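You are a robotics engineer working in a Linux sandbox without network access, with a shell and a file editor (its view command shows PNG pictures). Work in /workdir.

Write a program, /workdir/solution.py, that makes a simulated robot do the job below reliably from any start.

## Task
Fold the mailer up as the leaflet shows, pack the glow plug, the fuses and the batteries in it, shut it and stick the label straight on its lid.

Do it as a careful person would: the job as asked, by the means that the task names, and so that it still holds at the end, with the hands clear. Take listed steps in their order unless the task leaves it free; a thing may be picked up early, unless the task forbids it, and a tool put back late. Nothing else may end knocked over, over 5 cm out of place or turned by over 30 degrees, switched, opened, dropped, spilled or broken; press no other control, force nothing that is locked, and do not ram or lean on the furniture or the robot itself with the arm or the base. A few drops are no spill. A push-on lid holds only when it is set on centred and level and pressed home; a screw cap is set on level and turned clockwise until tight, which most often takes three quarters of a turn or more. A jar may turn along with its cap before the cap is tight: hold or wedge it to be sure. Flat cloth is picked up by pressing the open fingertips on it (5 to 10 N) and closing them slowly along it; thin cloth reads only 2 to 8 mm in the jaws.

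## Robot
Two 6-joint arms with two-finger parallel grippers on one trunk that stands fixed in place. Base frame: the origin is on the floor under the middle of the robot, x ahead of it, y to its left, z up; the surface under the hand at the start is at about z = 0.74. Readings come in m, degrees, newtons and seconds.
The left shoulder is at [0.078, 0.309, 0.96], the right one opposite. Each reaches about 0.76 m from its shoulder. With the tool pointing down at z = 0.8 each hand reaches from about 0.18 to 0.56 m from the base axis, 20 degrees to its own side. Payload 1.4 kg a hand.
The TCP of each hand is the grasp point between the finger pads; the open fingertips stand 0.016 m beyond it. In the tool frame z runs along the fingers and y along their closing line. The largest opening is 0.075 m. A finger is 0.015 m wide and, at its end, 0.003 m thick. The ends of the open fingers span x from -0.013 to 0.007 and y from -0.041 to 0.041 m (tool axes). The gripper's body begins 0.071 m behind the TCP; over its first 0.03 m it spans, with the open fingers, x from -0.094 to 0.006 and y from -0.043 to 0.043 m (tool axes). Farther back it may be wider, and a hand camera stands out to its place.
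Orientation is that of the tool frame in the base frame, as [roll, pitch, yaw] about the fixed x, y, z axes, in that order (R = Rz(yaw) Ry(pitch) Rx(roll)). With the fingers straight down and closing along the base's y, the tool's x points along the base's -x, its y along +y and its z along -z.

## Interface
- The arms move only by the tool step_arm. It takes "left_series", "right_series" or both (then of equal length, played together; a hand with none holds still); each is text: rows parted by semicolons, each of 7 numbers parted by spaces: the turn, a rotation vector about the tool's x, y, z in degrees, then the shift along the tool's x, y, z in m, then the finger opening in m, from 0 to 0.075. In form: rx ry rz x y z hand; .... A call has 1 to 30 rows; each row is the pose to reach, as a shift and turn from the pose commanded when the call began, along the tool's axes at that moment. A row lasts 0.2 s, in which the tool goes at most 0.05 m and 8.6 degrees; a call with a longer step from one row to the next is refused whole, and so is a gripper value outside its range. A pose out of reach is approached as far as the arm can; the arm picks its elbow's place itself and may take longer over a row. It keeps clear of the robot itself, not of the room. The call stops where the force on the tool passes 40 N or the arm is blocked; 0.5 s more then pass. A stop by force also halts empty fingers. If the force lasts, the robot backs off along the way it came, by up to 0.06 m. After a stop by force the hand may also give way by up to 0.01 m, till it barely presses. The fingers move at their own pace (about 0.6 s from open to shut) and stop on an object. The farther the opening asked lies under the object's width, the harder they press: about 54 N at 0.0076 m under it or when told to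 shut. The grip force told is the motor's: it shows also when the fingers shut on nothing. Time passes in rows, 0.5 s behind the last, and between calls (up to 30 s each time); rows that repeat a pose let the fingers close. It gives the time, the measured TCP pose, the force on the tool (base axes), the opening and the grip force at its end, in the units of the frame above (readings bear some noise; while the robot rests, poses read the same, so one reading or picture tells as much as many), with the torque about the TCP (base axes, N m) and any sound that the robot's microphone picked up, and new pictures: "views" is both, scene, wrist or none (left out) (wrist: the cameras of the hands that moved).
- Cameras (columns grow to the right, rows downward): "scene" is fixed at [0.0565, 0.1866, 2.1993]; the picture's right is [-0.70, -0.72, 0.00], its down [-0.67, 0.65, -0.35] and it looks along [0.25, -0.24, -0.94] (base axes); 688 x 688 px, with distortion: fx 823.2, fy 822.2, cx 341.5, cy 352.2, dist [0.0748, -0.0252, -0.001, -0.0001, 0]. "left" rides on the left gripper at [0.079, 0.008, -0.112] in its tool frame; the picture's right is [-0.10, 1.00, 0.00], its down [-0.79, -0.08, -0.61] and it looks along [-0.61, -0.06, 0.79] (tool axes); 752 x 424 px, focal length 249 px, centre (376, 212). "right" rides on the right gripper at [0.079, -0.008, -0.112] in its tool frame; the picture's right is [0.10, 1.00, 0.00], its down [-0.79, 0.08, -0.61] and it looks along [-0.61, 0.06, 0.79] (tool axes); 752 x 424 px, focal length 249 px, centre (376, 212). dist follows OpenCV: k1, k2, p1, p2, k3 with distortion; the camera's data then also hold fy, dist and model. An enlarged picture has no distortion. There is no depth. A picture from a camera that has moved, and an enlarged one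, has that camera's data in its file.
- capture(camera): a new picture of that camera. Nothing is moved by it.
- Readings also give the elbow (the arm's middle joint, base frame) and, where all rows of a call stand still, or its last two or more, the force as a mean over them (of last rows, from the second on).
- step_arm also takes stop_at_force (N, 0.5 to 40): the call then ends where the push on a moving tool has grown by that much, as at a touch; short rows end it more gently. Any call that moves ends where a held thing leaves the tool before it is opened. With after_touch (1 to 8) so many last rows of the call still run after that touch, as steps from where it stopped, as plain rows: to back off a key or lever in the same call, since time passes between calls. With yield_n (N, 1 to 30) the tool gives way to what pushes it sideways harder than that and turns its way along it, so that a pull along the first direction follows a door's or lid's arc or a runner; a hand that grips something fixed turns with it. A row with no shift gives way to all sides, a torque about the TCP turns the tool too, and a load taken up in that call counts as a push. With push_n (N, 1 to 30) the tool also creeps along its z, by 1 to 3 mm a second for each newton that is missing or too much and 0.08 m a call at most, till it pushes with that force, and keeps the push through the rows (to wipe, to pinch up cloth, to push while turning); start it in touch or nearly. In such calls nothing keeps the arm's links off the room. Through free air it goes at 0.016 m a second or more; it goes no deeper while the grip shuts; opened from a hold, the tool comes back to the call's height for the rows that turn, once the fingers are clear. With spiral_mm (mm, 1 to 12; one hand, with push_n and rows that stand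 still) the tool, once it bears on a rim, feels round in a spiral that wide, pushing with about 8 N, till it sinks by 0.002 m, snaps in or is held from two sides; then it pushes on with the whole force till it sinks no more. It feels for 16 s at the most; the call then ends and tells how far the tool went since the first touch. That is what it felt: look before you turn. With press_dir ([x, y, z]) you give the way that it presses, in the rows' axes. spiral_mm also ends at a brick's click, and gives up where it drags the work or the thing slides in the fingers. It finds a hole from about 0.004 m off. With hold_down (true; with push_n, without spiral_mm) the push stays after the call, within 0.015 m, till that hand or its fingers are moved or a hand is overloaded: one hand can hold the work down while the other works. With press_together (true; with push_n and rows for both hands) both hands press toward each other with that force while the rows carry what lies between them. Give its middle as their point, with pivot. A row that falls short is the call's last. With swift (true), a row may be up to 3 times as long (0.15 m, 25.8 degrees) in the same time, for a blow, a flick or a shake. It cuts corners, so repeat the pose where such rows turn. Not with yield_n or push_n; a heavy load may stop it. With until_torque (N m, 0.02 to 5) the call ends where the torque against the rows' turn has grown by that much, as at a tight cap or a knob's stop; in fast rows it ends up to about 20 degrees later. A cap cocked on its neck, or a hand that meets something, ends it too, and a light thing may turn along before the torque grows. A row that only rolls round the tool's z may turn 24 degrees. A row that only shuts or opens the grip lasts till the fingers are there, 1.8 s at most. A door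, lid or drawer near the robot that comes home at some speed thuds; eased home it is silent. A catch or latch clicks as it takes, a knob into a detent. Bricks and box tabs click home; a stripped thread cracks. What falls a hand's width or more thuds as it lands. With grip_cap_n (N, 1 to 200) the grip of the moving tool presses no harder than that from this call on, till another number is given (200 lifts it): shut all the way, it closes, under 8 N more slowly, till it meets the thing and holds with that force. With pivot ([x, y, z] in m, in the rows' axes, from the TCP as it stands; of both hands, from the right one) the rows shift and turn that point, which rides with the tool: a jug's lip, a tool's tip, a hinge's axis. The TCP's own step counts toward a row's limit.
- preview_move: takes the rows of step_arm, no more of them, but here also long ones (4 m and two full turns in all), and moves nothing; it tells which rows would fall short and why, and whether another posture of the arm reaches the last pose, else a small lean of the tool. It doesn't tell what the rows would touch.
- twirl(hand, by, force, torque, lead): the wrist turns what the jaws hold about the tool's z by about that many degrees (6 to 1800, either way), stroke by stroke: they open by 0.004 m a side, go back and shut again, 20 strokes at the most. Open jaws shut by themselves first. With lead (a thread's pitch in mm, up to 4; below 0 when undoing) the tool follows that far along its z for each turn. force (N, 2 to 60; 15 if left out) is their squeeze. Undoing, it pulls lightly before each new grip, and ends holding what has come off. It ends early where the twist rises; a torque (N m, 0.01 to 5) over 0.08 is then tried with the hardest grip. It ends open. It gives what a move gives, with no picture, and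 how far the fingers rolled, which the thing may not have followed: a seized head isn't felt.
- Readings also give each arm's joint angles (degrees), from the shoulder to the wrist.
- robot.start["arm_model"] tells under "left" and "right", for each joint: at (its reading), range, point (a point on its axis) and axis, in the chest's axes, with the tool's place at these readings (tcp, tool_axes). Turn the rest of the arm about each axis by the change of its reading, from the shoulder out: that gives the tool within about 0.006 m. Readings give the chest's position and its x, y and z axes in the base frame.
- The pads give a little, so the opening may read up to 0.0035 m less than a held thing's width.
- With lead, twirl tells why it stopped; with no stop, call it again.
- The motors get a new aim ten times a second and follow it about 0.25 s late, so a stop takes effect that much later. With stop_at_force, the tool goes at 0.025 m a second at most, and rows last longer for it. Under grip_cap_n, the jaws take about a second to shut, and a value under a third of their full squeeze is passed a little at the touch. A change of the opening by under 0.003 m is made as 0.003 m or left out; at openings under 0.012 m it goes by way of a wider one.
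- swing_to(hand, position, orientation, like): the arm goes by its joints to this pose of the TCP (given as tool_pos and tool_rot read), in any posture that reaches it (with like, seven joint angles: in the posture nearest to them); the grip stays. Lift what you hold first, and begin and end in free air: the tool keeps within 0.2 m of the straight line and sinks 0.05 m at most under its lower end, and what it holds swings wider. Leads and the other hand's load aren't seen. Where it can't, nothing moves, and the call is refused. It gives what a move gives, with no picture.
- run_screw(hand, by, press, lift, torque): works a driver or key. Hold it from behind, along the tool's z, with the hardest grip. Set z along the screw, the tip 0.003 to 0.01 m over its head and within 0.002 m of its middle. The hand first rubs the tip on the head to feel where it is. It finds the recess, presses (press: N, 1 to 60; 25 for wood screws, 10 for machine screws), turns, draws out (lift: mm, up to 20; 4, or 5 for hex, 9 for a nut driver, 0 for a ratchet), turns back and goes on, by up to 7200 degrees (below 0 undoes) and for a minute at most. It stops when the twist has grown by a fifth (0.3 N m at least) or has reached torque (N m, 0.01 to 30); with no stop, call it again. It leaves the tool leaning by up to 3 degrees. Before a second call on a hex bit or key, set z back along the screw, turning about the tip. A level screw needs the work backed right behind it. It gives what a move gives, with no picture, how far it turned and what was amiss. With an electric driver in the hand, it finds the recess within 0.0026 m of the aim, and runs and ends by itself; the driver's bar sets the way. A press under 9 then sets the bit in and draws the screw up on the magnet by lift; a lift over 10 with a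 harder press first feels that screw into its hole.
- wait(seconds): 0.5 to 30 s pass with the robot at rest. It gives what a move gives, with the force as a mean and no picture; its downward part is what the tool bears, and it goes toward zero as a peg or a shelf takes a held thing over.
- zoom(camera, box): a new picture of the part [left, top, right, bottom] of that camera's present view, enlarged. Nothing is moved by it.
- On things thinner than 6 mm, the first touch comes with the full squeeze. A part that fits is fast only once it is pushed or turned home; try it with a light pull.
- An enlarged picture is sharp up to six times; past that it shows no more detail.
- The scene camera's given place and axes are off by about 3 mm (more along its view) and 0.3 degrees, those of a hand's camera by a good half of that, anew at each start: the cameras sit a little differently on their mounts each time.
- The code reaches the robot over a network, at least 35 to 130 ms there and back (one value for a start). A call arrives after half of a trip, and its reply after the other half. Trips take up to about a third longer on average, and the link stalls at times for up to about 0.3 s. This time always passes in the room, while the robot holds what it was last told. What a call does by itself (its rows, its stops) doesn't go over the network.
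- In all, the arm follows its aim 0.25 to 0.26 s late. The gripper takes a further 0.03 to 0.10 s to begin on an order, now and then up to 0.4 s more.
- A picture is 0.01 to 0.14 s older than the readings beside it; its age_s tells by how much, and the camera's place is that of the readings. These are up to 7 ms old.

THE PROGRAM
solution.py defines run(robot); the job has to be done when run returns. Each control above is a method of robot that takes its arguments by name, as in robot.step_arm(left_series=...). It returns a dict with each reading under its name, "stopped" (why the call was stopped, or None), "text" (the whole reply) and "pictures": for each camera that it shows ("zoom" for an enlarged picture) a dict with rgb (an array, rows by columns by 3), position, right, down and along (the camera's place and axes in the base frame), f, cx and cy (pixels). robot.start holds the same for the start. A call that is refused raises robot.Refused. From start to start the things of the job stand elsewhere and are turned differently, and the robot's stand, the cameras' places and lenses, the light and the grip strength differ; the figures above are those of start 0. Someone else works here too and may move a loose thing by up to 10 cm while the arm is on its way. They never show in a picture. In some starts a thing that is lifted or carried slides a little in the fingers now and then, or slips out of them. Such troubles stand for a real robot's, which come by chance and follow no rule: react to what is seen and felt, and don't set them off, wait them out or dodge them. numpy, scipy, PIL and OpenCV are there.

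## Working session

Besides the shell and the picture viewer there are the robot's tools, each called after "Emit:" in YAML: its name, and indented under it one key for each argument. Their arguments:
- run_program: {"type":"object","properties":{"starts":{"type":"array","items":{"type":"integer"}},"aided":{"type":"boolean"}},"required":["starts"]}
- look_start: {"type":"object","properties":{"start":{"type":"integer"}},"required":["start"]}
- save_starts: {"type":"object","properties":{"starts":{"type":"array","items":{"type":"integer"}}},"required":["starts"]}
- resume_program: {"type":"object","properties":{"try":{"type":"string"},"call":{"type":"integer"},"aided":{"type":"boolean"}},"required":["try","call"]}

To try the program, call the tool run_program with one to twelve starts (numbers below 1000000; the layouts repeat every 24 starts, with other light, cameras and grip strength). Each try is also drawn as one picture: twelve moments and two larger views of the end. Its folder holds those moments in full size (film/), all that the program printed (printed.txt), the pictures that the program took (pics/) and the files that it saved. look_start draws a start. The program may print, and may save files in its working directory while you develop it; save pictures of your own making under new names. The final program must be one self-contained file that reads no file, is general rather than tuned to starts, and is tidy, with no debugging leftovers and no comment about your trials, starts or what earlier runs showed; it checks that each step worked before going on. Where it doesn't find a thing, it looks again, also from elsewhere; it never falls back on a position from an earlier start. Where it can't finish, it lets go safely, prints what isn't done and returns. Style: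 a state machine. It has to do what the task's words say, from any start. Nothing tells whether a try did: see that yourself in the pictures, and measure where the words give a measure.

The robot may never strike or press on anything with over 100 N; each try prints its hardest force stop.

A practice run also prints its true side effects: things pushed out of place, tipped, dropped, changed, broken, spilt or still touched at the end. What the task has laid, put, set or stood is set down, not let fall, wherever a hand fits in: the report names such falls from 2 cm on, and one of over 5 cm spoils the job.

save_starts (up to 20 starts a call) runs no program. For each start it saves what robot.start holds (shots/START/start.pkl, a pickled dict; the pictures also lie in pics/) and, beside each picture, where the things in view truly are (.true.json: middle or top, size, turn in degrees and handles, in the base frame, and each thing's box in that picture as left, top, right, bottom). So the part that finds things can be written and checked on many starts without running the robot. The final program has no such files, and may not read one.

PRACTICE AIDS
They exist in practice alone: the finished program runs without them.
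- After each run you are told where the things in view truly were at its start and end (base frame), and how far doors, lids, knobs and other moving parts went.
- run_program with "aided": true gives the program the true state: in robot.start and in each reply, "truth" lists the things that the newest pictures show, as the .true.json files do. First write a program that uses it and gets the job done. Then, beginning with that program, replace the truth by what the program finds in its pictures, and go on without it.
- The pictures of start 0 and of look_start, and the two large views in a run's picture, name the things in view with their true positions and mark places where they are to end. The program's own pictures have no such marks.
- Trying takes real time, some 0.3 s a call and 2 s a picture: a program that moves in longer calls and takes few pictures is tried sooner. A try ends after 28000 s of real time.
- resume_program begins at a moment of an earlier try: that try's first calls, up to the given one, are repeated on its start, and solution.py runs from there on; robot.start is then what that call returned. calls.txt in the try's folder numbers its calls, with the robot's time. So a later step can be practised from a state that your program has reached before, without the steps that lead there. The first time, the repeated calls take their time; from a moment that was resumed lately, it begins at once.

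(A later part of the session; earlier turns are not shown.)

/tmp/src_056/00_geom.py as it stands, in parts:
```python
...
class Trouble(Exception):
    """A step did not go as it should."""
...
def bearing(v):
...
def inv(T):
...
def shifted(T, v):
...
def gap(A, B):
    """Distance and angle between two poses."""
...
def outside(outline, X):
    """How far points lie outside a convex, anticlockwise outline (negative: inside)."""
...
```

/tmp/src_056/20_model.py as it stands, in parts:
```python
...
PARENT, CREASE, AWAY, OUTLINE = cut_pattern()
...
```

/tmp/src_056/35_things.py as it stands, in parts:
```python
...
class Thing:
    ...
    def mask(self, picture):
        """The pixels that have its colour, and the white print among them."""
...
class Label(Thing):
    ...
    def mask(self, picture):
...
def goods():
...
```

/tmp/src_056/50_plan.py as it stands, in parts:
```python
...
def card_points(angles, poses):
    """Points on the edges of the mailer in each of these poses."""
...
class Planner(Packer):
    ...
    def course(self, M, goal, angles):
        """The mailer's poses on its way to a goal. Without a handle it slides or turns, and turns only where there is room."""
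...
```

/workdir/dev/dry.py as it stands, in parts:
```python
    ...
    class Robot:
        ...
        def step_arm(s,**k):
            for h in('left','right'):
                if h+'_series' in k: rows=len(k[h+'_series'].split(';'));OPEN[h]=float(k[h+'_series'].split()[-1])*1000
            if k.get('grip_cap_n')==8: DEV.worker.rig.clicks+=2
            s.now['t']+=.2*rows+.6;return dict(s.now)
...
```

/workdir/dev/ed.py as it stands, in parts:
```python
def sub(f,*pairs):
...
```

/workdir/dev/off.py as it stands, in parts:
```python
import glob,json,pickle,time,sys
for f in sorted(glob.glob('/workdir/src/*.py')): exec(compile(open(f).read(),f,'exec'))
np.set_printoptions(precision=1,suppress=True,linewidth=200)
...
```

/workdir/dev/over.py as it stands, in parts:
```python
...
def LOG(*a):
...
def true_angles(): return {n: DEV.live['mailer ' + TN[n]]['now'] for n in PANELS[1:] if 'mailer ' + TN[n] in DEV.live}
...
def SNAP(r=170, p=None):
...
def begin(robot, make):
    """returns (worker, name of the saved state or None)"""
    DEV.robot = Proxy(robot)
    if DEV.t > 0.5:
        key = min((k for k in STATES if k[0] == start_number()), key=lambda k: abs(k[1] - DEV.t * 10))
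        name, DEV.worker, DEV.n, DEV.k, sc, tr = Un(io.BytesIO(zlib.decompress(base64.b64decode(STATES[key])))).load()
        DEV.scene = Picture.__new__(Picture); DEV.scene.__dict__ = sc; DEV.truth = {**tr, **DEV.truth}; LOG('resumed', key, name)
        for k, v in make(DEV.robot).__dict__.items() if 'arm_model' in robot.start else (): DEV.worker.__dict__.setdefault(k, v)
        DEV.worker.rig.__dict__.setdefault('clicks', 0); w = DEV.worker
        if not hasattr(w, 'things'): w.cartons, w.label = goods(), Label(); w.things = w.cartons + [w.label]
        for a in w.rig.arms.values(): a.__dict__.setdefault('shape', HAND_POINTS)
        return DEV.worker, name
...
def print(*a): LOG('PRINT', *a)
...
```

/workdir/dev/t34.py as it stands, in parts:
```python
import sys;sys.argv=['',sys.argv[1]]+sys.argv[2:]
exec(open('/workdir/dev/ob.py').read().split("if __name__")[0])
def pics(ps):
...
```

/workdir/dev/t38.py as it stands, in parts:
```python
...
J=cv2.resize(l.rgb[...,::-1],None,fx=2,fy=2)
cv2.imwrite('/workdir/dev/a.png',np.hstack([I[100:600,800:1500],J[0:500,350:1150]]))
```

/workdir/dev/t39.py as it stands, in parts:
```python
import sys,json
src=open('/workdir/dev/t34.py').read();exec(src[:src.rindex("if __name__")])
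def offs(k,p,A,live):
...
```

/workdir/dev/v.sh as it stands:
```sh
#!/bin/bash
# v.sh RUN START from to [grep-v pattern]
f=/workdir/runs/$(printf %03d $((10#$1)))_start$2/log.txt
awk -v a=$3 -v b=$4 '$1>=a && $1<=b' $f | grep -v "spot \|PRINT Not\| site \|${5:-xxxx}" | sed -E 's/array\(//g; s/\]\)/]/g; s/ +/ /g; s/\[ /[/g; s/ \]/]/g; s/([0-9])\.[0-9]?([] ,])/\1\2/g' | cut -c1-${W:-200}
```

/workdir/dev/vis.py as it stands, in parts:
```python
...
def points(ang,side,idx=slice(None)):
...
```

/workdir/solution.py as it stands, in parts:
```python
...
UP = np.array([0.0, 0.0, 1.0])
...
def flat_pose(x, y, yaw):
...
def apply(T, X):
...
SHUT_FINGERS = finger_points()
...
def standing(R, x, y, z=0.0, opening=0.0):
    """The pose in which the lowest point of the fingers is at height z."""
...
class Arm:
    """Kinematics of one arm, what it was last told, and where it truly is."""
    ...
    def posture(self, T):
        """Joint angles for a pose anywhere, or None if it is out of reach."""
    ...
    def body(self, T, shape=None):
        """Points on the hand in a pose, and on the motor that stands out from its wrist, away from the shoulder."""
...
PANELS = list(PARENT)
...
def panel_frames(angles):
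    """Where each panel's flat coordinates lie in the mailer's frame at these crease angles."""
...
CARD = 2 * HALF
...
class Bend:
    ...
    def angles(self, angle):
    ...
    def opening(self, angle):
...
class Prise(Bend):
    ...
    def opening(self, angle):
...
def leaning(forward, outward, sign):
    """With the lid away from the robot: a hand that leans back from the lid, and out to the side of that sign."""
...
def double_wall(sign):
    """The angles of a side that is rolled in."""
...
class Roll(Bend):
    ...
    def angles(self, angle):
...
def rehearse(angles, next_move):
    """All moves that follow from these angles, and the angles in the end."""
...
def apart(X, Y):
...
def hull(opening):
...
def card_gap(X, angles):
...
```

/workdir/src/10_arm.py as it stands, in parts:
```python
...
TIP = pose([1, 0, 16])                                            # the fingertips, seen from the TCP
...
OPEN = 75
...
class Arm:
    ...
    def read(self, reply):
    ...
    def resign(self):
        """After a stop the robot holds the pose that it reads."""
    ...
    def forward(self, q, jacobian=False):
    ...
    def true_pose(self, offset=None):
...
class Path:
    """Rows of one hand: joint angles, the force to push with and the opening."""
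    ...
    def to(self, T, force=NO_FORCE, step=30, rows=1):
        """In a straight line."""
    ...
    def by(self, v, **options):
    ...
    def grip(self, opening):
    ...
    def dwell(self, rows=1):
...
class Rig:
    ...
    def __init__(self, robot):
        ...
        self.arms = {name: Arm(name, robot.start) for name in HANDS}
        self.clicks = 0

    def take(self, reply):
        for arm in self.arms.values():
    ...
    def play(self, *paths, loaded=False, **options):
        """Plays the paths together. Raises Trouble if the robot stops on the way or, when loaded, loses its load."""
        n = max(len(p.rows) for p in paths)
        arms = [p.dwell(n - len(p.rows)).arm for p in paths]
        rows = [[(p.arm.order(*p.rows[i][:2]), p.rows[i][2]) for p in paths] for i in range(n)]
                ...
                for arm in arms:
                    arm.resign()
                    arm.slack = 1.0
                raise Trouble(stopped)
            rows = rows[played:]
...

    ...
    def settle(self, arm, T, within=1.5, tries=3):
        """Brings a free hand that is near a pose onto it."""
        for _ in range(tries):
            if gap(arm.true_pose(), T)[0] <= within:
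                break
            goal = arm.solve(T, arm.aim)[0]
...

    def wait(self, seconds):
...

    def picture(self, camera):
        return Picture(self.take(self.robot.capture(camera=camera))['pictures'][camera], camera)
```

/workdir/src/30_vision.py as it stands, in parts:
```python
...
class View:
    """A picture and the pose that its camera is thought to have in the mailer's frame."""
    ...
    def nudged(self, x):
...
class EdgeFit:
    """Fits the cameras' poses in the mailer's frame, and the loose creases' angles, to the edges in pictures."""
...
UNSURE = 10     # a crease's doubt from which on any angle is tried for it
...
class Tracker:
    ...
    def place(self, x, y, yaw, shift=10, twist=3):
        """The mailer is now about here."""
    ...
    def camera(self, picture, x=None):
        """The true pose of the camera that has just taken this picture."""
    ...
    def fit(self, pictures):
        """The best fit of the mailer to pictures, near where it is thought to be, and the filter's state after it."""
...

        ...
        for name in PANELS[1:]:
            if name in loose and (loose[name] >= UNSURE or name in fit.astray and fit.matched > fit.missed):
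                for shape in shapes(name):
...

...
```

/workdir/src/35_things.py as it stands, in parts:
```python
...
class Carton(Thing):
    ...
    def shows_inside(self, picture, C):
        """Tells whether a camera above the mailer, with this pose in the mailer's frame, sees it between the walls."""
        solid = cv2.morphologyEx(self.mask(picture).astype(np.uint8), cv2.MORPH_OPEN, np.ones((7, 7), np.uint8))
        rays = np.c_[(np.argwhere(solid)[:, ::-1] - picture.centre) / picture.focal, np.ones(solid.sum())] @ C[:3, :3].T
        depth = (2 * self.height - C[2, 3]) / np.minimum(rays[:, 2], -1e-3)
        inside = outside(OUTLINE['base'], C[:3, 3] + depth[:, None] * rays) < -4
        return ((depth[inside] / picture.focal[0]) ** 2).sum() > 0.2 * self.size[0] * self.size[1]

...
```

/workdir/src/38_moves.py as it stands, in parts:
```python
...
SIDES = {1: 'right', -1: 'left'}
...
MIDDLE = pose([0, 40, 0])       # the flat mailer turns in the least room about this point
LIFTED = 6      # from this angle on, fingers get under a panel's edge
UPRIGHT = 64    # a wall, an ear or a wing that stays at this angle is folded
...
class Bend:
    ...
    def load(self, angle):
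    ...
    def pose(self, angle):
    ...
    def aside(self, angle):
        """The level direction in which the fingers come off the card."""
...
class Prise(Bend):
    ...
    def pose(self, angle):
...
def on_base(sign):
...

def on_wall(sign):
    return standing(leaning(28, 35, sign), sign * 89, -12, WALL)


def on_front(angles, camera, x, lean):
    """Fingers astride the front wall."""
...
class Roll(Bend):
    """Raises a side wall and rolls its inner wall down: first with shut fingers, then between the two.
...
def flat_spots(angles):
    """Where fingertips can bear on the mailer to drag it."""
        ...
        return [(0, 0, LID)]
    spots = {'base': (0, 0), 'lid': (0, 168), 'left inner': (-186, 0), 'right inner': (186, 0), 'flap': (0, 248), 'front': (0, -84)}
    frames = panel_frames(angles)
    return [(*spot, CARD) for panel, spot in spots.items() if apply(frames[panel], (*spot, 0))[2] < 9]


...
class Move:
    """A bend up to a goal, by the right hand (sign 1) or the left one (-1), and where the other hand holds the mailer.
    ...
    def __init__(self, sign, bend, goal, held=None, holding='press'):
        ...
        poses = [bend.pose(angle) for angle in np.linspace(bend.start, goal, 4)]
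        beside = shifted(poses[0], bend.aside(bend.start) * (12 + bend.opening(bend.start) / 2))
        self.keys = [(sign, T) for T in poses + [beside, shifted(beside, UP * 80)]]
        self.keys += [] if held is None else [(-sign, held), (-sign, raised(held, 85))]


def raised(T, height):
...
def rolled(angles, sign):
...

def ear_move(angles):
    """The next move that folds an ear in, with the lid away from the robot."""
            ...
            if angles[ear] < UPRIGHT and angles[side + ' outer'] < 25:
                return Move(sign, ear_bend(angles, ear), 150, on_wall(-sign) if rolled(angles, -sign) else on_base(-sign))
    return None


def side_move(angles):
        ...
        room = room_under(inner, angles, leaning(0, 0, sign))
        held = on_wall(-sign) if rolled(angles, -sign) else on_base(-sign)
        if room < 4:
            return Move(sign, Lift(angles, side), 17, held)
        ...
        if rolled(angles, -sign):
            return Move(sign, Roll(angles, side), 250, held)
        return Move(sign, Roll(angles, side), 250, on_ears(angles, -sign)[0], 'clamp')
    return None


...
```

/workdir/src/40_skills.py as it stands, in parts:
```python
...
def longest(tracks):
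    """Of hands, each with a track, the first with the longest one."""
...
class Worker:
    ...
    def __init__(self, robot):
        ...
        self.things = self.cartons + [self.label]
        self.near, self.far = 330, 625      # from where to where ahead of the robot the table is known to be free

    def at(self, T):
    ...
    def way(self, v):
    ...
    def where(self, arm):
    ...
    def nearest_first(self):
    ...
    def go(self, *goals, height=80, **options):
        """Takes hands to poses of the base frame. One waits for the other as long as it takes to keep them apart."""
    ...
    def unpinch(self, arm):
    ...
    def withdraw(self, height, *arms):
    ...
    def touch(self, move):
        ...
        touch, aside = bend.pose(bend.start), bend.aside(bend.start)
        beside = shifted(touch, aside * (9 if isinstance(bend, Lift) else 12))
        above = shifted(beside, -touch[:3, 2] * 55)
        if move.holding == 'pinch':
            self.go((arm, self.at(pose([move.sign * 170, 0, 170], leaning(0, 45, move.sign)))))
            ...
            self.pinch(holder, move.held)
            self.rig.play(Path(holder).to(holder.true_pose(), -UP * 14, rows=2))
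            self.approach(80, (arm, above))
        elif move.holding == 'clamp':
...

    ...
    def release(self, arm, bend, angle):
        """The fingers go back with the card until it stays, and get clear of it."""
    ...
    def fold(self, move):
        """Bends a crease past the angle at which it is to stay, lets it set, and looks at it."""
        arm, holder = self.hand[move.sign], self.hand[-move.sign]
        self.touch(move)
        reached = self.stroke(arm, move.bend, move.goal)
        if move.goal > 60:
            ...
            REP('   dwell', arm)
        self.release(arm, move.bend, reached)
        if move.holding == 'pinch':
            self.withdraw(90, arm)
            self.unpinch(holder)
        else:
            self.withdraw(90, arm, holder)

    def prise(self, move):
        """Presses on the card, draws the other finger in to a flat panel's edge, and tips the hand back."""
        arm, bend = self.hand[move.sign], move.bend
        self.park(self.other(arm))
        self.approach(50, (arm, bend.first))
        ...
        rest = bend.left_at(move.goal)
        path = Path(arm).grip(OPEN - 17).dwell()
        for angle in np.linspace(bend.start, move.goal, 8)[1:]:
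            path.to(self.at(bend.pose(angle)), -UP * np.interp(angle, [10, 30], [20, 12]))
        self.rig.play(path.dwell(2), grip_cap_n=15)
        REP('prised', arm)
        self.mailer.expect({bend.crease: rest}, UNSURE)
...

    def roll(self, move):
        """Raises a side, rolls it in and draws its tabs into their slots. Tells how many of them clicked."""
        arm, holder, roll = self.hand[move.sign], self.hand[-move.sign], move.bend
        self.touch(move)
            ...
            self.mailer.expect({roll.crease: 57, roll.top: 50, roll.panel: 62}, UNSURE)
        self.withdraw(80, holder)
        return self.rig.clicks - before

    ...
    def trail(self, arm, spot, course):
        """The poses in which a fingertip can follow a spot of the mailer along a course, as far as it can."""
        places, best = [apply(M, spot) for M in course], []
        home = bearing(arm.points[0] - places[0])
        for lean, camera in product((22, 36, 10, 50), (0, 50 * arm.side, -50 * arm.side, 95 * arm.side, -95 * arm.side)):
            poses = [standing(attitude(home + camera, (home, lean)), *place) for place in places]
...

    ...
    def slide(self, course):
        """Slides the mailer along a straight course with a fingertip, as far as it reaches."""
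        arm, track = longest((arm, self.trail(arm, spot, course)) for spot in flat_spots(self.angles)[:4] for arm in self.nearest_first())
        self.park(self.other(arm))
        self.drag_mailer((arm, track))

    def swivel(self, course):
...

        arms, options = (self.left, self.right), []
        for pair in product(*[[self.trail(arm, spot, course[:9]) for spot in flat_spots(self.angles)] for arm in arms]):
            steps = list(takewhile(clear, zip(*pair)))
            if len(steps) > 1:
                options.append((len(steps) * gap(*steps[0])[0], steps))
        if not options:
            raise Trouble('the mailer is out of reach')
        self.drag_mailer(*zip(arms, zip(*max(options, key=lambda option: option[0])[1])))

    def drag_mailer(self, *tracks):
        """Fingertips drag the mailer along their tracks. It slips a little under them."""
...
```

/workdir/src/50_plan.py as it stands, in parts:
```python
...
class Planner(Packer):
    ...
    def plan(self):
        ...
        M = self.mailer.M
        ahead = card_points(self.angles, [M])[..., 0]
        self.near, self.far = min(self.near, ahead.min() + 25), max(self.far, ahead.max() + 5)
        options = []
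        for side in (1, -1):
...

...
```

```bash
cd /workdir; cat > dev/t40.py <<'E'
import sys
src=open('/workdir/dev/t34.py').read();exec(src[:src.rindex("if __name__")])
k,ps,live=load(32);a=k.rig.arms['left'];print(a.forward(a.angles,True)[1].round(2).T*10)
E
python3 dev/t40.py 075_start24; cat > dev/x19.py <<'E'
def experiment(robot):
    w,name=begin(robot,Job);move=ear_move(w.angles);bend=move.bend;arm=w.left
    touch=bend.pose(bend.start);above=shifted(shifted(touch,bend.aside(bend.start)*12),-touch[:3,2]*55)
    def st(tag):
        LOG(tag,w.where(arm)[:3,3],'q',arm.angles,'lag',arm.aim-arm.offset-arm.angles,'F',arm.felt)
        k=w.mailer;p=w.rig.picture('left');A={**k.angles,**true_angles()};C=inv(k.M)@k.camera(p);mount=inv(arm.forward(arm.angles))@p.pose@pose(k.x[6:9])
        g=EdgeFit([View(p,C)],np.diag([20,20,20,6,6,6])**2,A,{},np.zeros(6),[30,30,20,12,8,5,3,3])
        LOG('     error',(g.views[0].nudged(g.x)@inv(mount)-w.where(arm))[:3,3],g.x[3:6],g.matched,g.missed)
    w.go((w.right,w.at(raised(move.held,80))),(arm,w.at(raised(above,80))))
    st('arrived');w.rig.wait(2);st('waited');w.rig.picture('scene');SNAP(400)
    for v in ([0,0,-10],[0,0,-10],[0,0,20],[0,-15,0],[0,-15,0],[0,-15,0],[0,15,0],[0,15,0],[0,15,0]):
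        w.rig.play(Path(arm).by(w.way(v),rows=2).dwell());st(str(v))
E
python3 dev/mk.py x19.py 075@24:take_stock261
```

```text
[[-15.5 -83.4  -0.    0.    0.  -10. ]
 [-24.8  -1.4 -78.9  -0.6  10.    0. ]
 [-42.8  -2.5 -36.5  -0.6  10.   -0. ]
 [-37.5  -2.2   7.2  -0.6  10.   -0. ]
 [ -1.2  24.5 -20.3  10.    0.6   0.1]
 [ -1.2  -5.8   5.2  -0.5   6.7   7.4]]
075_start24 state_24_3822_take_stock261.pkl
```

Emit:
resume_program:
  try: "075_start24"
  call: 261
  aided: true

```text
start 24: the program ran to its end; ended at 404 s after 24 calls; force stops 0; side effects: none; picture: runs/077_start24/film.png
truly, at the start (base frame, m): mailer middle [0.489, -0.136, 0.741], turned -125.0 degrees; glow plug middle [0.439, 0.194, 0.749], turned -45.0 degrees; mailer inside top [0.493, -0.139, 0.743], turned -125.0 degrees; fuses middle [0.422, 0.079, 0.748], turned 117.0 degrees; batteries middle [0.548, 0.236, 0.748], turned -57.0 degrees; label middle [0.449, -0.469, 0.815], turned -60.0 degrees; mailer right front ear middle [0.355, -0.182, 0.741], turned to -0.0 degrees (shut 90.0, open 0.0); mailer right wall top middle [0.401, -0.263, 0.741], turned to 0.0 degrees (shut 90.0, open 0.0); mailer right inner wall middle [0.382, -0.289, 0.741], turned to 0.0 degrees (shut 90.0, open 0.0); mailer right outer wall middle [0.419, -0.237, 0.741], turned to -0.0 degrees (shut 90.0, open 0.0); mailer front wall middle [0.42, -0.087, 0.741], turned to 0.0 degrees (shut 90.0, open 0.0); mailer right back ear middle [0.493, -0.279, 0.741], turned to 0.0 degrees (shut 90.0, open 0.0); mailer back wall middle [0.56, -0.185, 0.741], turned to -0.0 degrees (shut 90.0, open 0.0); mailer left front ear middle [0.486, 0.006, 0.741], turned to -0.0 degrees (shut 90.0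, open 0.0); label feeder middle [0.484, -0.448, 0.777], turned -60.0 degrees; mailer left outer wall middle [0.56, -0.036, 0.741], turned to -0.0 degrees (shut 90.0, open 0.0)
truly, at the end (base frame, m): mailer middle [0.437, 0.052, 0.741], turned -92.0 degrees; glow plug middle [0.461, 0.393, 0.749], turned -44.0 degrees; mailer inside top [0.441, 0.052, 0.743], turned -92.0 degrees; fuses middle [0.365, 0.325, 0.748], turned 118.0 degrees; batteries middle [0.566, 0.302, 0.748], turned -58.0 degrees; label middle [0.449, -0.469, 0.815], turned -60.0 degrees; mailer left lid wing middle [0.557, 0.151, 0.839], turned to 0.2 degrees (shut 90.0, open 0.0); mailer right front ear middle [0.391, -0.037, 0.776], turned to 89.9 degrees (shut 90.0, open 0.0); mailer front wall middle [0.371, 0.054, 0.769], turned to 70.3 degrees (shut 90.0, open 0.0); mailer left back ear middle [0.512, 0.164, 0.765], turned to -0.0 degrees (shut 90.0, open 0.0); mailer right back ear middle [0.483, -0.044, 0.778], turned to 80.1 degrees (shut 90.0, open 0.0); mailer back wall middle [0.509, 0.049, 0.766], turned to 58.5 degrees (shut 90.0, open 0.0); mailer right outer wall middle [0.432, -0.071, 0.742], turned to 0.0 degrees (shut 90.0, open 0.0); mailer left inner wall middle [0.444, 0.238, 0.742], turned to -0.0 degrees (shut 90.0, open 0.0); mailer left wall top middle [0.443, 0.207, 0.742], turned to 0.0 degrees (shut 90.0, open 0.0); mailer lid middle [0.553, 0.047, 0.838], turned to -0.2 degrees (shut 90.0, open 0.0)
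truly, parts that move: mailer right front ear turns from 90 (shut) to 0 (open) degrees: -0 at the start, -0 to 89.9 on the way, 89.9 at the end; mailer right wall top turns from 90 (shut) to 0 (open) degrees: 0 at the start, 0 to 0 on the way, -0 at the end; mailer right inner wall turns from 90 (shut) to 0 (open) degrees: 0 at the start, 0 to 0 on the way, -0 at the end; mailer right outer wall turns from 90 (shut) to 0 (open) degrees: -0 at the start, -0 to -0 on the way, 0 at the end; mailer front wall turns from 90 (shut) to 0 (open) degrees: 0 at the start, 0 to 70.3 on the way, 70.3 at the end; mailer right back ear turns from 90 (shut) to 0 (open) degrees: 0 at the start, 0 to 80.1 on the way, 80.1 at the end; mailer back wall turns from 90 (shut) to 0 (open) degrees: -0 at the start, -0 to 58.5 on the way, 58.5 at the end; mailer left front ear turns from 90 (shut) to 0 (open) degrees: -0 at the start, -0.7 to -0 on the way, -0.7 at the end
```

```bash
cd /workdir; cut -c1-170 runs/077_start24/log.txt; ls runs/077_start24/pics/*zoom.png runs/077_start24/pics/*scene.png
```

```text
384.3 resumed (24, 3822) take_stock261
387.9 arrived [-165.4  101.6   82.1] q [ -3.3  66.8  43.9  68.4  47.7 -10.2] lag [ 0.   1.2 -1.2  1.8 -0.4 -0.3] F [-6.4 -0.4  0. ]
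387.9      error [  3.3 -23.1 -13.1] [-5.7  0.4 -0.1] 277 31
390.6 waited [-163.8   97.5   81.9] q [ -3.2  67.7  42.7  70.4  47.7 -10.2] lag [-0.1  0.3  0.  -0.2 -0.4 -0.3] F [-6.1 -1.1  0.3]
390.6      error [ 2.6 -7.3  3.5] [-1.5  1.1 -0.2] 258 42
392.2 [0, 0, -10] [-163.6   97.    68.9] q [ -3.2  68.6  44.   68.3  47.6 -10.2] lag [-0.1  0.1 -0.3  0.2 -0.2 -0.2] F [1.3 0.6 0.9]
392.2      error [ 2.5 -7.8  3.2] [-1.4  0.9 -0.2] 262 36
393.6 [0, 0, -10] [-163.4   97.3   60.4] q [ -3.1  69.   45.1  66.6  47.6 -10.2] lag [-0.1  0.5 -0.6  0.4 -0.3 -0.3] F [ 1.2 -0.1  0.5]
393.6      error [ 4.2 -7.1  2.8] [-1.4  0.7 -0.1] 255 41
395.1 [0, 0, 20] [-162.7   94.2   76.6] q [ -3.1  67.7  44.1  69.7  47.6 -10.1] lag [-0.2  0.3 -1.3  0.5 -0.3 -0.3] F [-0.5  0.7 -1.6]
395.1      error [ 2.4 -7.3  0.8] [-1.5  1.  -0.2] 268 40
396.5 [0, -15, 0] [-165.3   82.9   78.3] q [ -3.6  62.8  53.2  65.1  47.7 -10.7] lag [ 0.1 -0.3  0.2 -0.  -0.3 -0. ] F [ 4.6  0.3 -0.1]
396.5      error [ 4.9 -4.9  1.7] [-1.4  0.9 -0.4] 279 39
397.9 [0, -15, 0] [-165.7   66.8   76.8] q [ -3.9  58.7  61.7  61.3  47.6 -11. ] lag [ 0.2 -0.5  0.1 -0.1 -0.2 -0. ] F [ 6.6  1.2 -1. ]
397.9      error [ 4.6 -4.3  0.8] [-1.2  0.7 -0.3] 312 38
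399.3 [0, -15, 0] [-166.1   50.3   75. ] q [ -4.1  54.9  69.4  57.8  47.6 -11.5] lag [ 0.3 -0.5 -0.4  0.2 -0.2  0.2] F [ 6.9  0.4 -0.8]
399.3      error [ 4.6 -3.2  0.2] [-1.   0.6 -0.3] 320 32
400.7 [0, 15, 0] [-162.5   67.4   81.1] q [ -3.4  57.8  62.3  60.9  47.6 -10.7] lag [-0.2  0.4 -0.4  0.3 -0.2 -0.3] F [-5.5 -1.6 -0.3]
400.7      error [ 1.6 -2.2  3.3] [-1.1  0.8 -0.1] 297 31
402.1 [0, 15, 0] [-163.3   82.    83.6] q [ -3.3  61.8  53.8  65.2  47.6 -10.5] lag [-0.1  0.7 -0.4 -0.1 -0.3 -0.2] F [-6.7 -0.2  0.4]
402.1      error [ 2.  -3.3  3.7] [-1.3  1.  -0.1] 277 38
403.6 [0, 15, 0] [-163.2   95.3   80.1] q [ -3.1  67.7  43.3  70.3  47.6 -10.3] lag [-0.1  0.3 -0.5 -0.1 -0.3 -0.1] F [-6.7 -1.6 -0.2]
403.6      error [ 2.7 -8.2  1.9] [-1.6  1.  -0.2] 270 40
runs/077_start24/pics/300_zoom.png
runs/077_start24/pics/305_scene.png
runs/077_start24/pics/306_zoom.png
```

```bash
cd /workdir; ls runs/075_start32/pics | grep "^4[6-8].*png" | tr '\n' ' '; cat > dev/t41.py <<'E'
import sys,json
src=open('/workdir/dev/t34.py').read();exec(src[:src.rindex("if __name__")])
o=[]
for n in (58,59):
    k,ps,live=load(n);p=pics(ps)[0];c=goods()[0];m=c.mask(p);s=cv2.morphologyEx(m.astype(np.uint8),cv2.MORPH_OPEN,np.ones((7,7),np.uint8))
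    I=p.rgb[...,::-1].copy();J=I.copy();J[m]=(0,0,255);J[s>0]=(255,0,0);o.append(np.hstack([I,J])[:260])
cv2.imwrite('/workdir/dev/a.png',np.vstack(o))
E
python3 dev/t41.py 075_start32
```

```text
467_left.png 468_right.png 469_zoom.png 473_scene.png 474_left.png 476_scene.png 477_zoom.png 481_left.png 489_left.png 
```

View /workdir/dev/a.png

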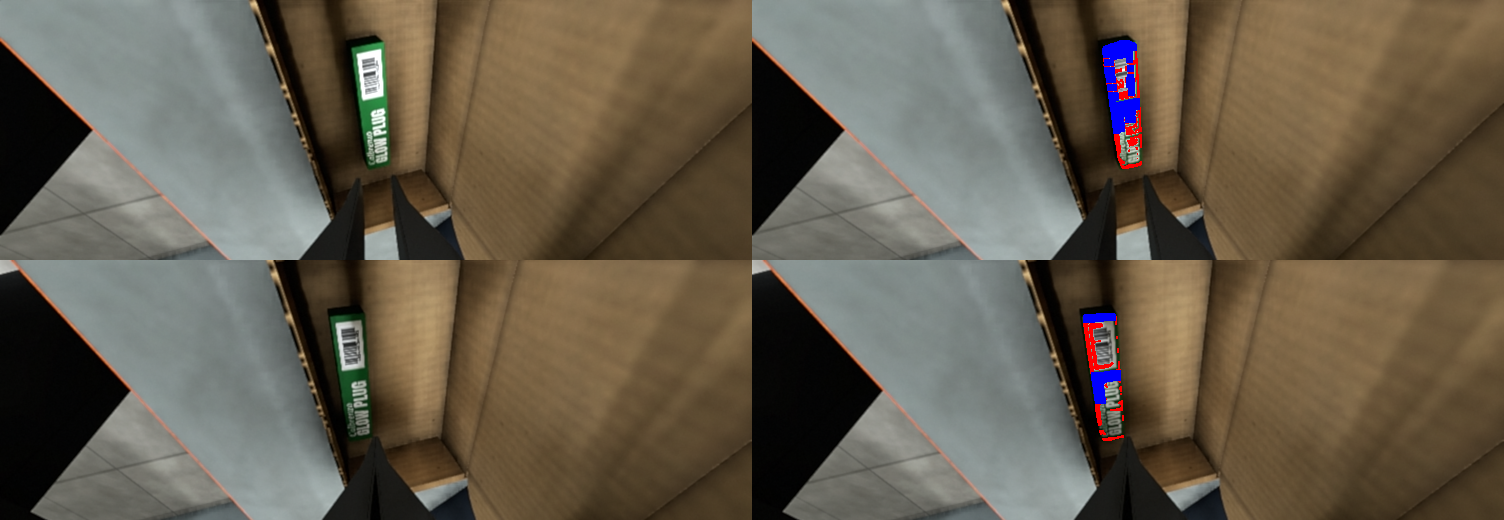

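```bash
cd /workdir; grep -B1 "inside \[" runs/*/log.txt | grep " see" | sed -E 's/runs\/([0-9]+_start[0-9]+)\/log.txt.*see([0-9]+) .*/\1 \2/' | tr '\n' ';' | cut -c1-1500
```

```text
053_start44 46;053_start44 47;053_start44 48;053_start44 50;053_start44 52;075_start32 58;075_start32 59;075_start32 61;
```

```bash
cd /workdir; cat > dev/t42.py <<'E'
import sys,json
src=open('/workdir/dev/t34.py').read();exec(src[:src.rindex("if __name__")])
H={};exec(''.join(open(f).read() for f in sorted(__import__('glob').glob('/workdir/src/*.py'))),H)
for n in map(int,sys.argv[2:]):
    k,ps,live=load(n);p=pics(ps)[0];C=inv(k.M)@k.camera(p);o=[]
    for c in H['goods']():
        m=c.mask(p).astype(np.uint8);K=lambda n:np.ones((n,n),np.uint8);r=[]
        for s in (cv2.morphologyEx(m,cv2.MORPH_OPEN,K(7)),cv2.morphologyEx(m,cv2.MORPH_OPEN,K(3)),cv2.morphologyEx(cv2.morphologyEx(m,cv2.MORPH_CLOSE,K(9)),cv2.MORPH_OPEN,K(13))):
            rays=np.c_[(np.argwhere(s)[:,::-1]-p.centre)/p.focal,np.ones(s.sum())]@C[:3,:3].T;d=(2*c.height-C[2,3])/np.minimum(rays[:,2],-1e-3)
            i=outside(OUTLINE['base'],C[:3,3]+d[:,None]*rays)<-4;r.append(((d[i]/p.focal[0])**2).sum()/c.size[0]/c.size[1])
        o.append(np.round(np.array(r)*100))
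    print(n,*o)
E
python3 dev/t42.py 053_start44 46 47 48 50 52 2>&1 | tail -5; python3 dev/t42.py 075_start32 58 59 61 | tail -3
```

```text
46 [43. 71. 94.] [0. 0. 0.] [0. 0. 0.]
47 [22. 50. 28.] [0. 0. 0.] [0. 0. 0.]
48 [22. 47. 38.] [0. 0. 0.] [0. 0. 0.]
50 [84. 89. 94.] [ 79. 100. 115.] [0. 0. 0.]
52 [84. 84. 82.] [ 83. 107. 119.] [45. 69. 85.]
58 [47. 68. 88.] [0. 0. 0.] [0. 0. 0.]
59 [20. 38. 20.] [0. 0. 0.] [0. 0. 0.]
61 [21. 37. 15.] [0. 0. 0.] [0. 0. 0.]
```

```bash
cd /workdir; cat > dev/t33.py <<'E'
import pickle,numpy as np,itertools
G={};exec(compile(open('/workdir/solution.py').read(),'solution.py','exec'),G);G.pop('print');globals().update(G)
start=pickle.load(open('/workdir/shots/0/start.pkl','rb'))
arms={1:Arm('right',start),-1:Arm('left',start)}
A={n:0. for n in PANELS[1:]};A.update(double_wall(1));A.update({'front':88,'back':88,'left front ear':85,'left back ear':80,'flap':12})
H=np.vstack([hull(0),SHUT_FINGERS]);HU=H[H[:,2]<-14]
M=flat_pose(420,60,-90)
moves=rehearse(A,side_move)[0];print([m.name for m in moves])
out=[]
for f,o,x,y in itertools.product((15,22,30),(8,14,20),(30,38,46),(-22,-12,-2)):
    T=standing(leaning(f,o,1),x,y,CARD);X=arms[1].body(M@T,HU);Xm=apply(inv(M),X)
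    if arms[1].posture(M@T) is None: continue
    up=min(card_gap(Xm+UP*z,A)[0] for z in (0,20,40,60))
    r=moves[-1].bend;hh=[];cc=[]
    for a in range(int(r.start),251,20):
        hh.append(apart(X,arms[-1].body(M@r.pose(a),hull(r.opening(a)))))
        F=panel_frames(r.angles(a))['left inner'];Y=apply(inv(F),Xm);cc.append(np.hypot(np.maximum(outside(OUTLINE['left inner'],Y),0),Y[:,2]).min())
    out.append((min(up*2.5,min(hh)-15,min(cc)*1.5),f,o,x,y,round(up),round(min(hh)),round(min(cc))))
for o in sorted(out,reverse=True)[:14]: print(o[1:])
E
python3 dev/t33.py
```

```text
['bending the left outer to 17 degrees', 'bending the left outer to 70 degrees', 'bending the left outer to 250 degrees']
(22, 20, 30, -12, 7, 26, 52)
(22, 20, 38, -12, 4, 33, 59)
(22, 20, 38, -22, 3, 36, 59)
(22, 20, 30, -22, 3, 29, 52)
(30, 20, 38, -2, 3, 38, 55)
(30, 20, 38, -12, 3, 40, 55)
(30, 20, 30, -12, 3, 34, 48)
(30, 20, 30, -2, 3, 31, 48)
(30, 14, 38, -12, 5, 22, 46)
(30, 14, 46, -2, 3, 27, 54)
(30, 14, 46, -12, 3, 30, 54)
(30, 14, 38, -2, 8, 21, 46)
(22, 14, 46, -12, 2, 21, 57)
(22, 14, 46, -22, 2, 24, 57)
```

```bash
cd /workdir; python3 - <<'E'
s=open('dev/t33.py').read()
s=s[:s.index('out=[]')]+'''
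for y0 in (20,60,120):
  M=flat_pose(420,y0,-90)
  for sg in (1,-1):
    A={n:0. for n in PANELS[1:]};A.update(double_wall(sg));o=SIDES[-sg];A.update({'front':88,'back':88,o+' front ear':85,o+' back ear':80,'flap':12})
    moves=rehearse(A,side_move)[0];res=[]
    for x,lean in ((25,25),(40,25),(25,35),(40,35),(25,42),(10,42)):
        T=on_front(A,90-90*sg,x,lean);H=hull(30);X=arms[sg].body(M@T,H[H[:,2]<-34]);Xm=apply(inv(M),X)
        q=[arms[sg].posture(M@shifted(T,-T[:3,2]*d+UP*u)) for d,u in ((0,0),(45,0),(0,60))]
        if any(v is None for v in q): res.append(None);continue
        r=moves[-1].bend
        hh=min(apart(arms[sg].body(M@T,hull(3)),arms[-sg].body(M@r.pose(a),hull(r.opening(a)))) for a in range(int(r.start),251,20))
        res.append((round(min(card_gap(Xm-T[:3,2]*z,A)[0] for z in (0,20,40))),round(hh),round(min(np.minimum(v-arms[sg].low,arms[sg].high-v).min() for v in q))))
    print(y0,sg,res)
'''
open('dev/t33.py','w').write(s)
E
python3 dev/t33.py
```

```text
['bending the left outer to 17 degrees', 'bending the left outer to 70 degrees', 'bending the left outer to 250 degrees']
20 1 [(14, 3, 55), (14, 4, 56), (14, 14, 58), (14, 26, 57), (14, 25, 53), (14, 15, 54)]
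20 -1 [(14, 4, 56), (14, 7, 56), (14, 13, 54), (14, 26, 52), (14, 25, 49), (14, 13, 50)]
60 1 [(14, 6, 54), (14, 6, 54), (14, 14, 63), (14, 26, 62), (14, 25, 56), (14, 15, 57)]
60 -1 [(14, 6, 56), (14, 7, 54), (14, 13, 50), (14, 26, 49), (14, 25, 47), (14, 13, 48)]
120 1 [(14, 6, 49), (14, 6, 50), (14, 14, 64), (14, 26, 65), (14, 25, 60), (14, 15, 61)]
120 -1 [(14, 4, 48), (14, 8, 45), (14, 13, 42), (14, 26, 39), (14, 25, 37), (14, 13, 41)]
```

```bash
cd /workdir; W=170 dev/v.sh 075 24 587 660 "see" | sed 's/RF=90 RB=90 Rou=90//; s/Rto=[0-9]* Rin=[0-9]*//' | head -24; echo; W=200 dev/v.sh 075 32 575 650 see | sed 's/RF=90 RB=90 Rou=90//; s/Rto=[0-9]* Rin=[0-9]*//'| head -24
```

```text
600 hold r [87 -13 65] aim [89 -12 65] F [5 -1 17] | fr=88   @440,49,-91 t0
603 touch left outer [1 -3 -3] F [-9 -4 1]
603 !card 0 row 8 l:left wing 9
605 stroke 16/17 off 4 push 2 out 0 l [-156 -2 67] aim [-157 -3 72] F [-1 0 -1] w 44 |   LF=78 Lou=12 Lto=40 Lin=15 Lwi=55 @440,49,-91 t0
610 -- roll_sides | Rto=88(80) Rin=92(99) Lto=13(16) @422,60,-89 @441,50,-91 t0 c393
617 hold r [85 -15 64] aim [89 -12 65] F [7 -1 18] | fr=88 ba=88   @441,54,-90 t0
620 touch left outer [-0 2 1] F [-4 2 -0]
623 stroke 71/70 off 6 push 1 out 0 l [-100 -4 98] aim [-101 -0 102] F [-0 -1 -1] | fr=88   LF=78 LB=69 Lwi=65 @441,55,-90 t0
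626 dwell l [-99 -4 99] aim [-101 -0 102] F [-0 0 -2] | fr=88   LF=78 LB=69 Lwi=66 @441,55,-90 t0
630 -- roll_sides | Rto=88(81) LB=70 Lou=5 Lwi=0(55) @428,64,-89 @441,55,-91 t0 c407
639 hold r [82 -22 57] aim [89 -12 65] F [2 1 12] | fr=88 ba=88   @441,53,-90 t0
642 touch left outer [6 -0 4] F [-1 2 0]
644 stroke 74/70 off 8 push 1 out 0 l [-93 -3 93] aim [-99 -0 101] F [-1 -1 -0] | fr=88 ba=88   Lto=27 Lwi=55 @406,-39,-104 t0
648 dwell l [-93 -1 95] aim [-99 -0 101] F [-1 -0 -1] | fr=88 ba=88   Lto=27 Lwi=55 @406,-39,-104 t0
652 -- roll_sides | li=-3(-1) Rin=92(85) LF=85(78) Lwi=0(55) @408,-44,-94 @419,-50,-96 t0 c423

581 RESYNC right 1 [3 5 6]
582 -- recover | ba=95 fl=0 Rto=88(94) Rin=92(85) Lou=36(39) @408,146,-88 @411,145,-88 t0 c392
596 hold r [88 -15 64] aim [89 -12 65] F [6 -2 19] | fr=88 ba=88   Lto=11 @412,146,-88 t0
599 touch left outer [1 -4 -3] F [-3 0 0]
599 !card -1 row 6 l:left inner 20
604 curled l [-87 -9 36] aim [-87 -0 46] F [-0 -3 3] w 34 |   LF=90 LB=90 Lou=90 Lto=99 Lin=47 @413,147,-89 t0
604 !card -1 row 2 l:flap 4
605 rolled l [-82 -6 16] aim [-84 -0 16] F [-1 -6 13] w 30 |   LF=90 LB=90 Lou=90 Lto=99 Lin=59 @413,147,-89 t0
608 squeezed l [-89 -5 16] aim [-82 -6 16] F [-4 -4 5] w 9 | RF=91 RB=91 Rou=90  LF=90 LB=90 Lou=90 Lto=76 Lin=105 @413,147,-89 t0
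611 TEXT heard: click, click
611 regripped 8 l [-92 -8 12] aim [-89 -5 16] F [-0 -2 2] w 9 | RF=91 RB=91 Rou=90  LF=90 LB=90 Lou=90 Lto=80 Lin=101 @413,147,-89 t0
613 slid l [-91 -11 5] aim [-89 -5 14] F [0 0 19] w 9 | RF=91 RB=91 Rou=90  LF=90 LB=90 Lou=90 Lto=80 Lin=100 @413,147,-89 t0
613 !card 0 row 1 l:left front ear 4
617 up l [-95 -2 79] aim [-91 -11 80] F [-0 -0 -1] w 31 | RF=91 RB=91 Rou=90  LF=90 Lou=90 Lto=80 Lin=99 @413,148,-89 t0
618 -- roll_sides | ba=90 fl=37 Rin=92(86) LF=90(90) LB=90(90) Lou=90(90) Lto=88(80) Lin=92(99) @407,146,-88 @413,148,-89 t0 c410
618 move [407 145] -88 -> [424 -5] -90.0
618 !card -1 row 1 l:flap 12
638 pinched r [15 -54 31] aim [18 -56 32] F [3 -2 -0] w 2 | fr=89 ba=89 RF=90 Rou=90  LF=90 Lou=90 Lto=80 Lin=99 @414,148,-88 t0
642 hauling lag [2] r [161 -43 30] aim [161 -41 32] F [-3 2 -0] w 2 | fr=91 ba=90 RF=90 Rou=90  LF=90 Lou=90 Lto=80 Lin=99 @427,5,-89 t0
642 !card -1 row 0 r:flap 8
644 -- move_mailer | fl=37(19) Rin=92(86) Lto=88(80) @424,0,-90 @427,5,-89 t0 c424
```

```bash
cd /workdir; rm -rf /tmp/src_077; cp -r src /tmp/src_077; cat > dev/e9.py <<'E'
import sys;sys.path.insert(0,'/workdir/dev')
from ed import sub,cut
sub('10_arm.py',
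("        self.clicks = 0\n","        self.clicks = 0\n        self.resting = True\n"),
("""        n = max(len(p.rows) for p in paths)
""","""        n, self.resting = max(len(p.rows) for p in paths), False
"""),
("""        arm.resign()
        arm.command = tool @ TIP
""","""        self.resting = False
        self.rest()
        arm.resign()
        arm.command = tool @ TIP
"""),
("""        for _ in range(tries):
            if gap(""","""        for _ in range(tries):
            self.rest()
            if gap("""),
("""    def picture(self, camera):
""","""    def rest(self):
        \"\"\"Waits until the arms have come to rest.\"\"\"
        for _ in range(4):
            if not self.resting:
                before = np.array([arm.angles for arm in self.arms.values()])
                self.wait(0.5)
                self.resting = abs(before - [arm.angles for arm in self.arms.values()]).max() < 1.2
                LOG('rest', abs(before - [arm.angles for arm in self.arms.values()]).max()) if not self.resting else None

    def picture(self, camera):
        self.rest()
"""))
sub('30_vision.py',("if name in loose and (loose[name] >= UNSURE or name in fit.astray and fit.matched > fit.missed):",
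 "if loose.get(name, 0) >= UNSURE or name in set(fit.astray) - self.fixed and fit.matched > fit.missed:"))
sub('35_things.py',("cv2.MORPH_OPEN, np.ones((7, 7), np.uint8))\n        rays","cv2.MORPH_OPEN, np.ones((3, 3), np.uint8))\n        rays"),("> 0.2 * self.size[0]","> 0.16 * self.size[0]"))
sub('38_moves.py',
("LIFTED = 6      # from","LIFTED = 10     # from"),
("""def on_wall(sign):""","""def over_wall(sign):
    \"\"\"Fingertips on the base, from a hand that reaches over a double wall.\"\"\"
    return standing(leaning(27, 15, sign), sign * 28, -6, CARD)


def on_wall(sign):"""),
("""    spots = {'base': (0, 0), 'lid': (0, 168), 'left inner': (-186, 0), 'right inner': (186, 0), 'flap': (0, 248), 'front': (0, -84)}
    frames = panel_frames(angles)
    return [(*spot, CARD) for panel, spot in spots.items() if apply(frames[panel], (*spot, 0))[2] < 9]
""","""    spots = [('base', 0, 0), ('lid', 0, 168), ('flap', 0, 248), ('back', 0, 85)]
    for sign, side in SIDES.items():
        spots += [(panel, sign * x, y) for panel, x, y in (
            ('base', 60, 0), (side + ' inner', 188, 0), (side + ' outer', 122, 0), ('front', 45, -84),
            (side + ' front ear', 112, -84), (side + ' back ear', 112, 84), (side + ' wing', 100, 180))]
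    frames = panel_frames(angles)
    return [(x, y, CARD) for panel, x, y in spots if apply(frames[panel], (x, y, 0))[2] < 9]
"""),
("""        beside = shifted(poses[0], bend.aside(bend.start) * (12 + bend.opening(bend.start) / 2))
        self.keys = [(sign, T) for T in poses + [beside, shifted(beside, UP * 80)]]
""","""        self.beside = shifted(poses[0], bend.aside(bend.start) * (9 if isinstance(bend, Lift) else 12))
        self.above = shifted(self.beside, -poses[0][:3, 2] * 55)
        self.keys = [(sign, T) for T in poses + [shifted(self.beside, bend.aside(bend.start) * bend.opening(bend.start) / 2), raised(self.above, 85)]]
"""),
("150, on_wall(-sign) if rolled(angles, -sign) else on_base(-sign))","150, holding_down(angles, -sign))"),
("""def ear_move(angles):""","""def holding_down(angles, sign):
    return over_wall(sign) if rolled(angles, sign) else on_base(sign)


def ear_move(angles):"""),
("        held = on_wall(-sign) if rolled(angles, -sign) else on_base(-sign)\n","        held = holding_down(angles, -sign)\n"),
("            return Move(sign, Roll(angles, side), 250, held)\n","            return Move(sign, Roll(angles, side), 250, on_front(angles, 90 + 90 * sign, 40, 42), 'pinch')\n"),
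)
sub('40_skills.py',
("self.near, self.far = 330, 625 ","self.near, self.far = 348, 625 "),
("""        beside = shifted(touch, aside * (9 if isinstance(bend, Lift) else 12))
        above = shifted(beside, -touch[:3, 2] * 55)
""","""        above, beside = move.above, move.beside
"""),
("            self.rig.play(Path(holder).to(holder.true_pose(), -UP * 14, rows=2))\n","            self.rig.play(Path(holder).to(holder.true_pose(), -UP * 16, rows=2))\n"),
("""        path = Path(arm).grip(OPEN - 17).dwell()
        for angle in np.linspace(bend.start, move.goal, 8)[1:]:
            path.to(self.at(bend.pose(angle)), -UP * np.interp(angle, [10, 30], [20, 12]))
        self.rig.play(path.dwell(2), grip_cap_n=15)
""","""        path = Path(arm).grip(40).dwell(2)
        for angle in np.linspace(bend.start, move.goal, 8)[1:]:
            path.to(self.at(bend.pose(angle)), -UP * 21)
        self.rig.play(path.dwell(2), grip_cap_n=9)
"""),
("""        self.release(arm, move.bend, reached)
        if move.holding == 'pinch':
            self.withdraw(90, arm)
            self.unpinch(holder)
        else:
            self.withdraw(90, arm, holder)
""","""        self.release(arm, move.bend, reached)
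        self.let_off(move)

    def let_off(self, move):
        \"\"\"Both hands rise from the mailer after a move, and look at it.\"\"\"
        arm, holder = self.hand[move.sign], self.hand[-move.sign]
        if move.holding == 'pinch':
            self.rig.play(self.up(arm, 90))
            self.unpinch(holder)
        self.withdraw(90, arm, holder)
"""),
("""        arm, holder = self.hand[move.sign], self.hand[-move.sign]
        self.touch(move)
        reached""","""        arm = self.hand[move.sign]
        self.touch(move)
        reached"""),
("arm, holder, roll = self.hand[move.sign], self.hand[-move.sign], move.bend","arm, roll = self.hand[move.sign], move.bend"),
("        self.withdraw(80, holder)\n","        self.let_off(move)\n"),
("""        arm, track = longest((arm, self.trail(arm, spot, course)) for spot in flat_spots(self.angles)[:4] for arm in self.nearest_first())
""","""        spots = sorted(flat_spots(self.angles), key=lambda spot: np.linalg.norm(spot - MIDDLE[:3, 3]))[:6]
        arm, track = longest((arm, self.trail(arm, spot, course)) for spot in spots for arm in self.nearest_first())
"""),
("""        arms, options = (self.left, self.right), []
        for pair in product(*[[self.trail(arm, spot, course[:9]) for spot in flat_spots(self.angles)] for arm in arms]):
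            steps = list(takewhile(clear, zip(*pair)))
            if len(steps) > 1:
                options.append((len(steps) * gap(*steps[0])[0], steps))
        if not options:
            raise Trouble('the mailer is out of reach')
        self.drag_mailer(*zip(arms, zip(*max(options, key=lambda option: option[0])[1])))
""","""        def leverage(steps):
            return (len(steps) - 1) * gap(*steps[0])[0] if steps else 0

        arms, best = (self.left, self.right), []
        pairs = product(*[[self.trail(arm, spot, course[:9]) for spot in flat_spots(self.angles)] for arm in arms])
        for steps in sorted((list(zip(*pair)) for pair in pairs), key=leverage, reverse=True):
            if leverage(steps) > leverage(best):
                best = max(best, list(takewhile(clear, steps)), key=leverage)
        if not best:
            raise Trouble('the mailer is out of reach')
        self.drag_mailer(*zip(arms, zip(*best)))
"""),
("""        home = bearing(arm.points[0] - places[0])
        for lean""","""        places = list(takewhile(lambda place: place[0] > self.near and np.linalg.norm((place - arm.points[0])[:2]) < 590, places))
        if len(places) < 2:
            return best
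        home = bearing(arm.points[0] - places[0])
        for lean"""),
)
sub('50_plan.py',("""        ahead = card_points(self.angles, [M])[..., 0]
        self.near, self.far = min(self.near, ahead.min() + 25), max(self.far, ahead.max() + 5)
""","""        self.near, self.far = min(self.near, M[0, 3] - 30), max(self.far, card_points(self.angles, [M])[..., 0].max() + 5)
"""))
E
python3 dev/e9.py; sed -i "s/if k.get('grip_cap_n')==8:/if k.get('grip_cap_n')==8:/" dev/dry.py; cat dev/dryall.sh dev/drysum.sh; sed -i "s/DEV.worker.rig.__dict__.setdefault('clicks', 0);/DEV.worker.rig.__dict__.setdefault('clicks', 0); DEV.worker.rig.resting = True;/" dev/over.py; python3 dev/mk.py x9.py; time dev/dryall.sh 3 7 0 4; dev/drysum.sh 3 7 0 4
```

```text
#!/bin/bash
cd /workdir; export OMP_NUM_THREADS=1 OPENBLAS_NUM_THREADS=1
L=${@:-$(seq 0 23)}
echo $L | tr ' ' '\n' | xargs -P2 -n1 python3 dev/dry.py
#!/bin/bash
for n in ${@:-$(seq 0 23)}; do f=/tmp/dry/start$n/log.txt
echo "L$n t=$(tail -1 $f | cut -c1-6) drags=$(grep -c ' drag ' $f) moves=$(grep -c ' move \[' $f) hands=$(grep '!hands' $f | awk '{print $3}' | sort -n | head -3 | tr '\n' ,) shelf=$(grep '!shelf' $f | awk '{print $3}' | sort -n | head -2| tr '\n' ,) $(grep -e TROUBLE -e TRACE -e Stopped $f | cut -c1-200 | sort -k2 -u | head -3)"
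done
L3 t=190.0  drags=0 moves=14 hands=12,15,19, shelf= 183.2 PRINT Stopped: trouble in move_mailer: the mailer is out of reach
125.6 TROUBLE move_mailer the mailer is out of reach
L7 t=221.4  drags=1 moves=16 hands=22,24, shelf= 214.6 PRINT Stopped: trouble in move_mailer: the mailer is out of reach
157.2 TROUBLE move_mailer the mailer is out of reach
L0 t=653.2  drags=5 moves=9 hands=23, shelf= 
L4 t=619.6  drags=2 moves=8 hands= shelf= 
real	1m24.651s
user	2m44.694s
sys	0m0.874s
```

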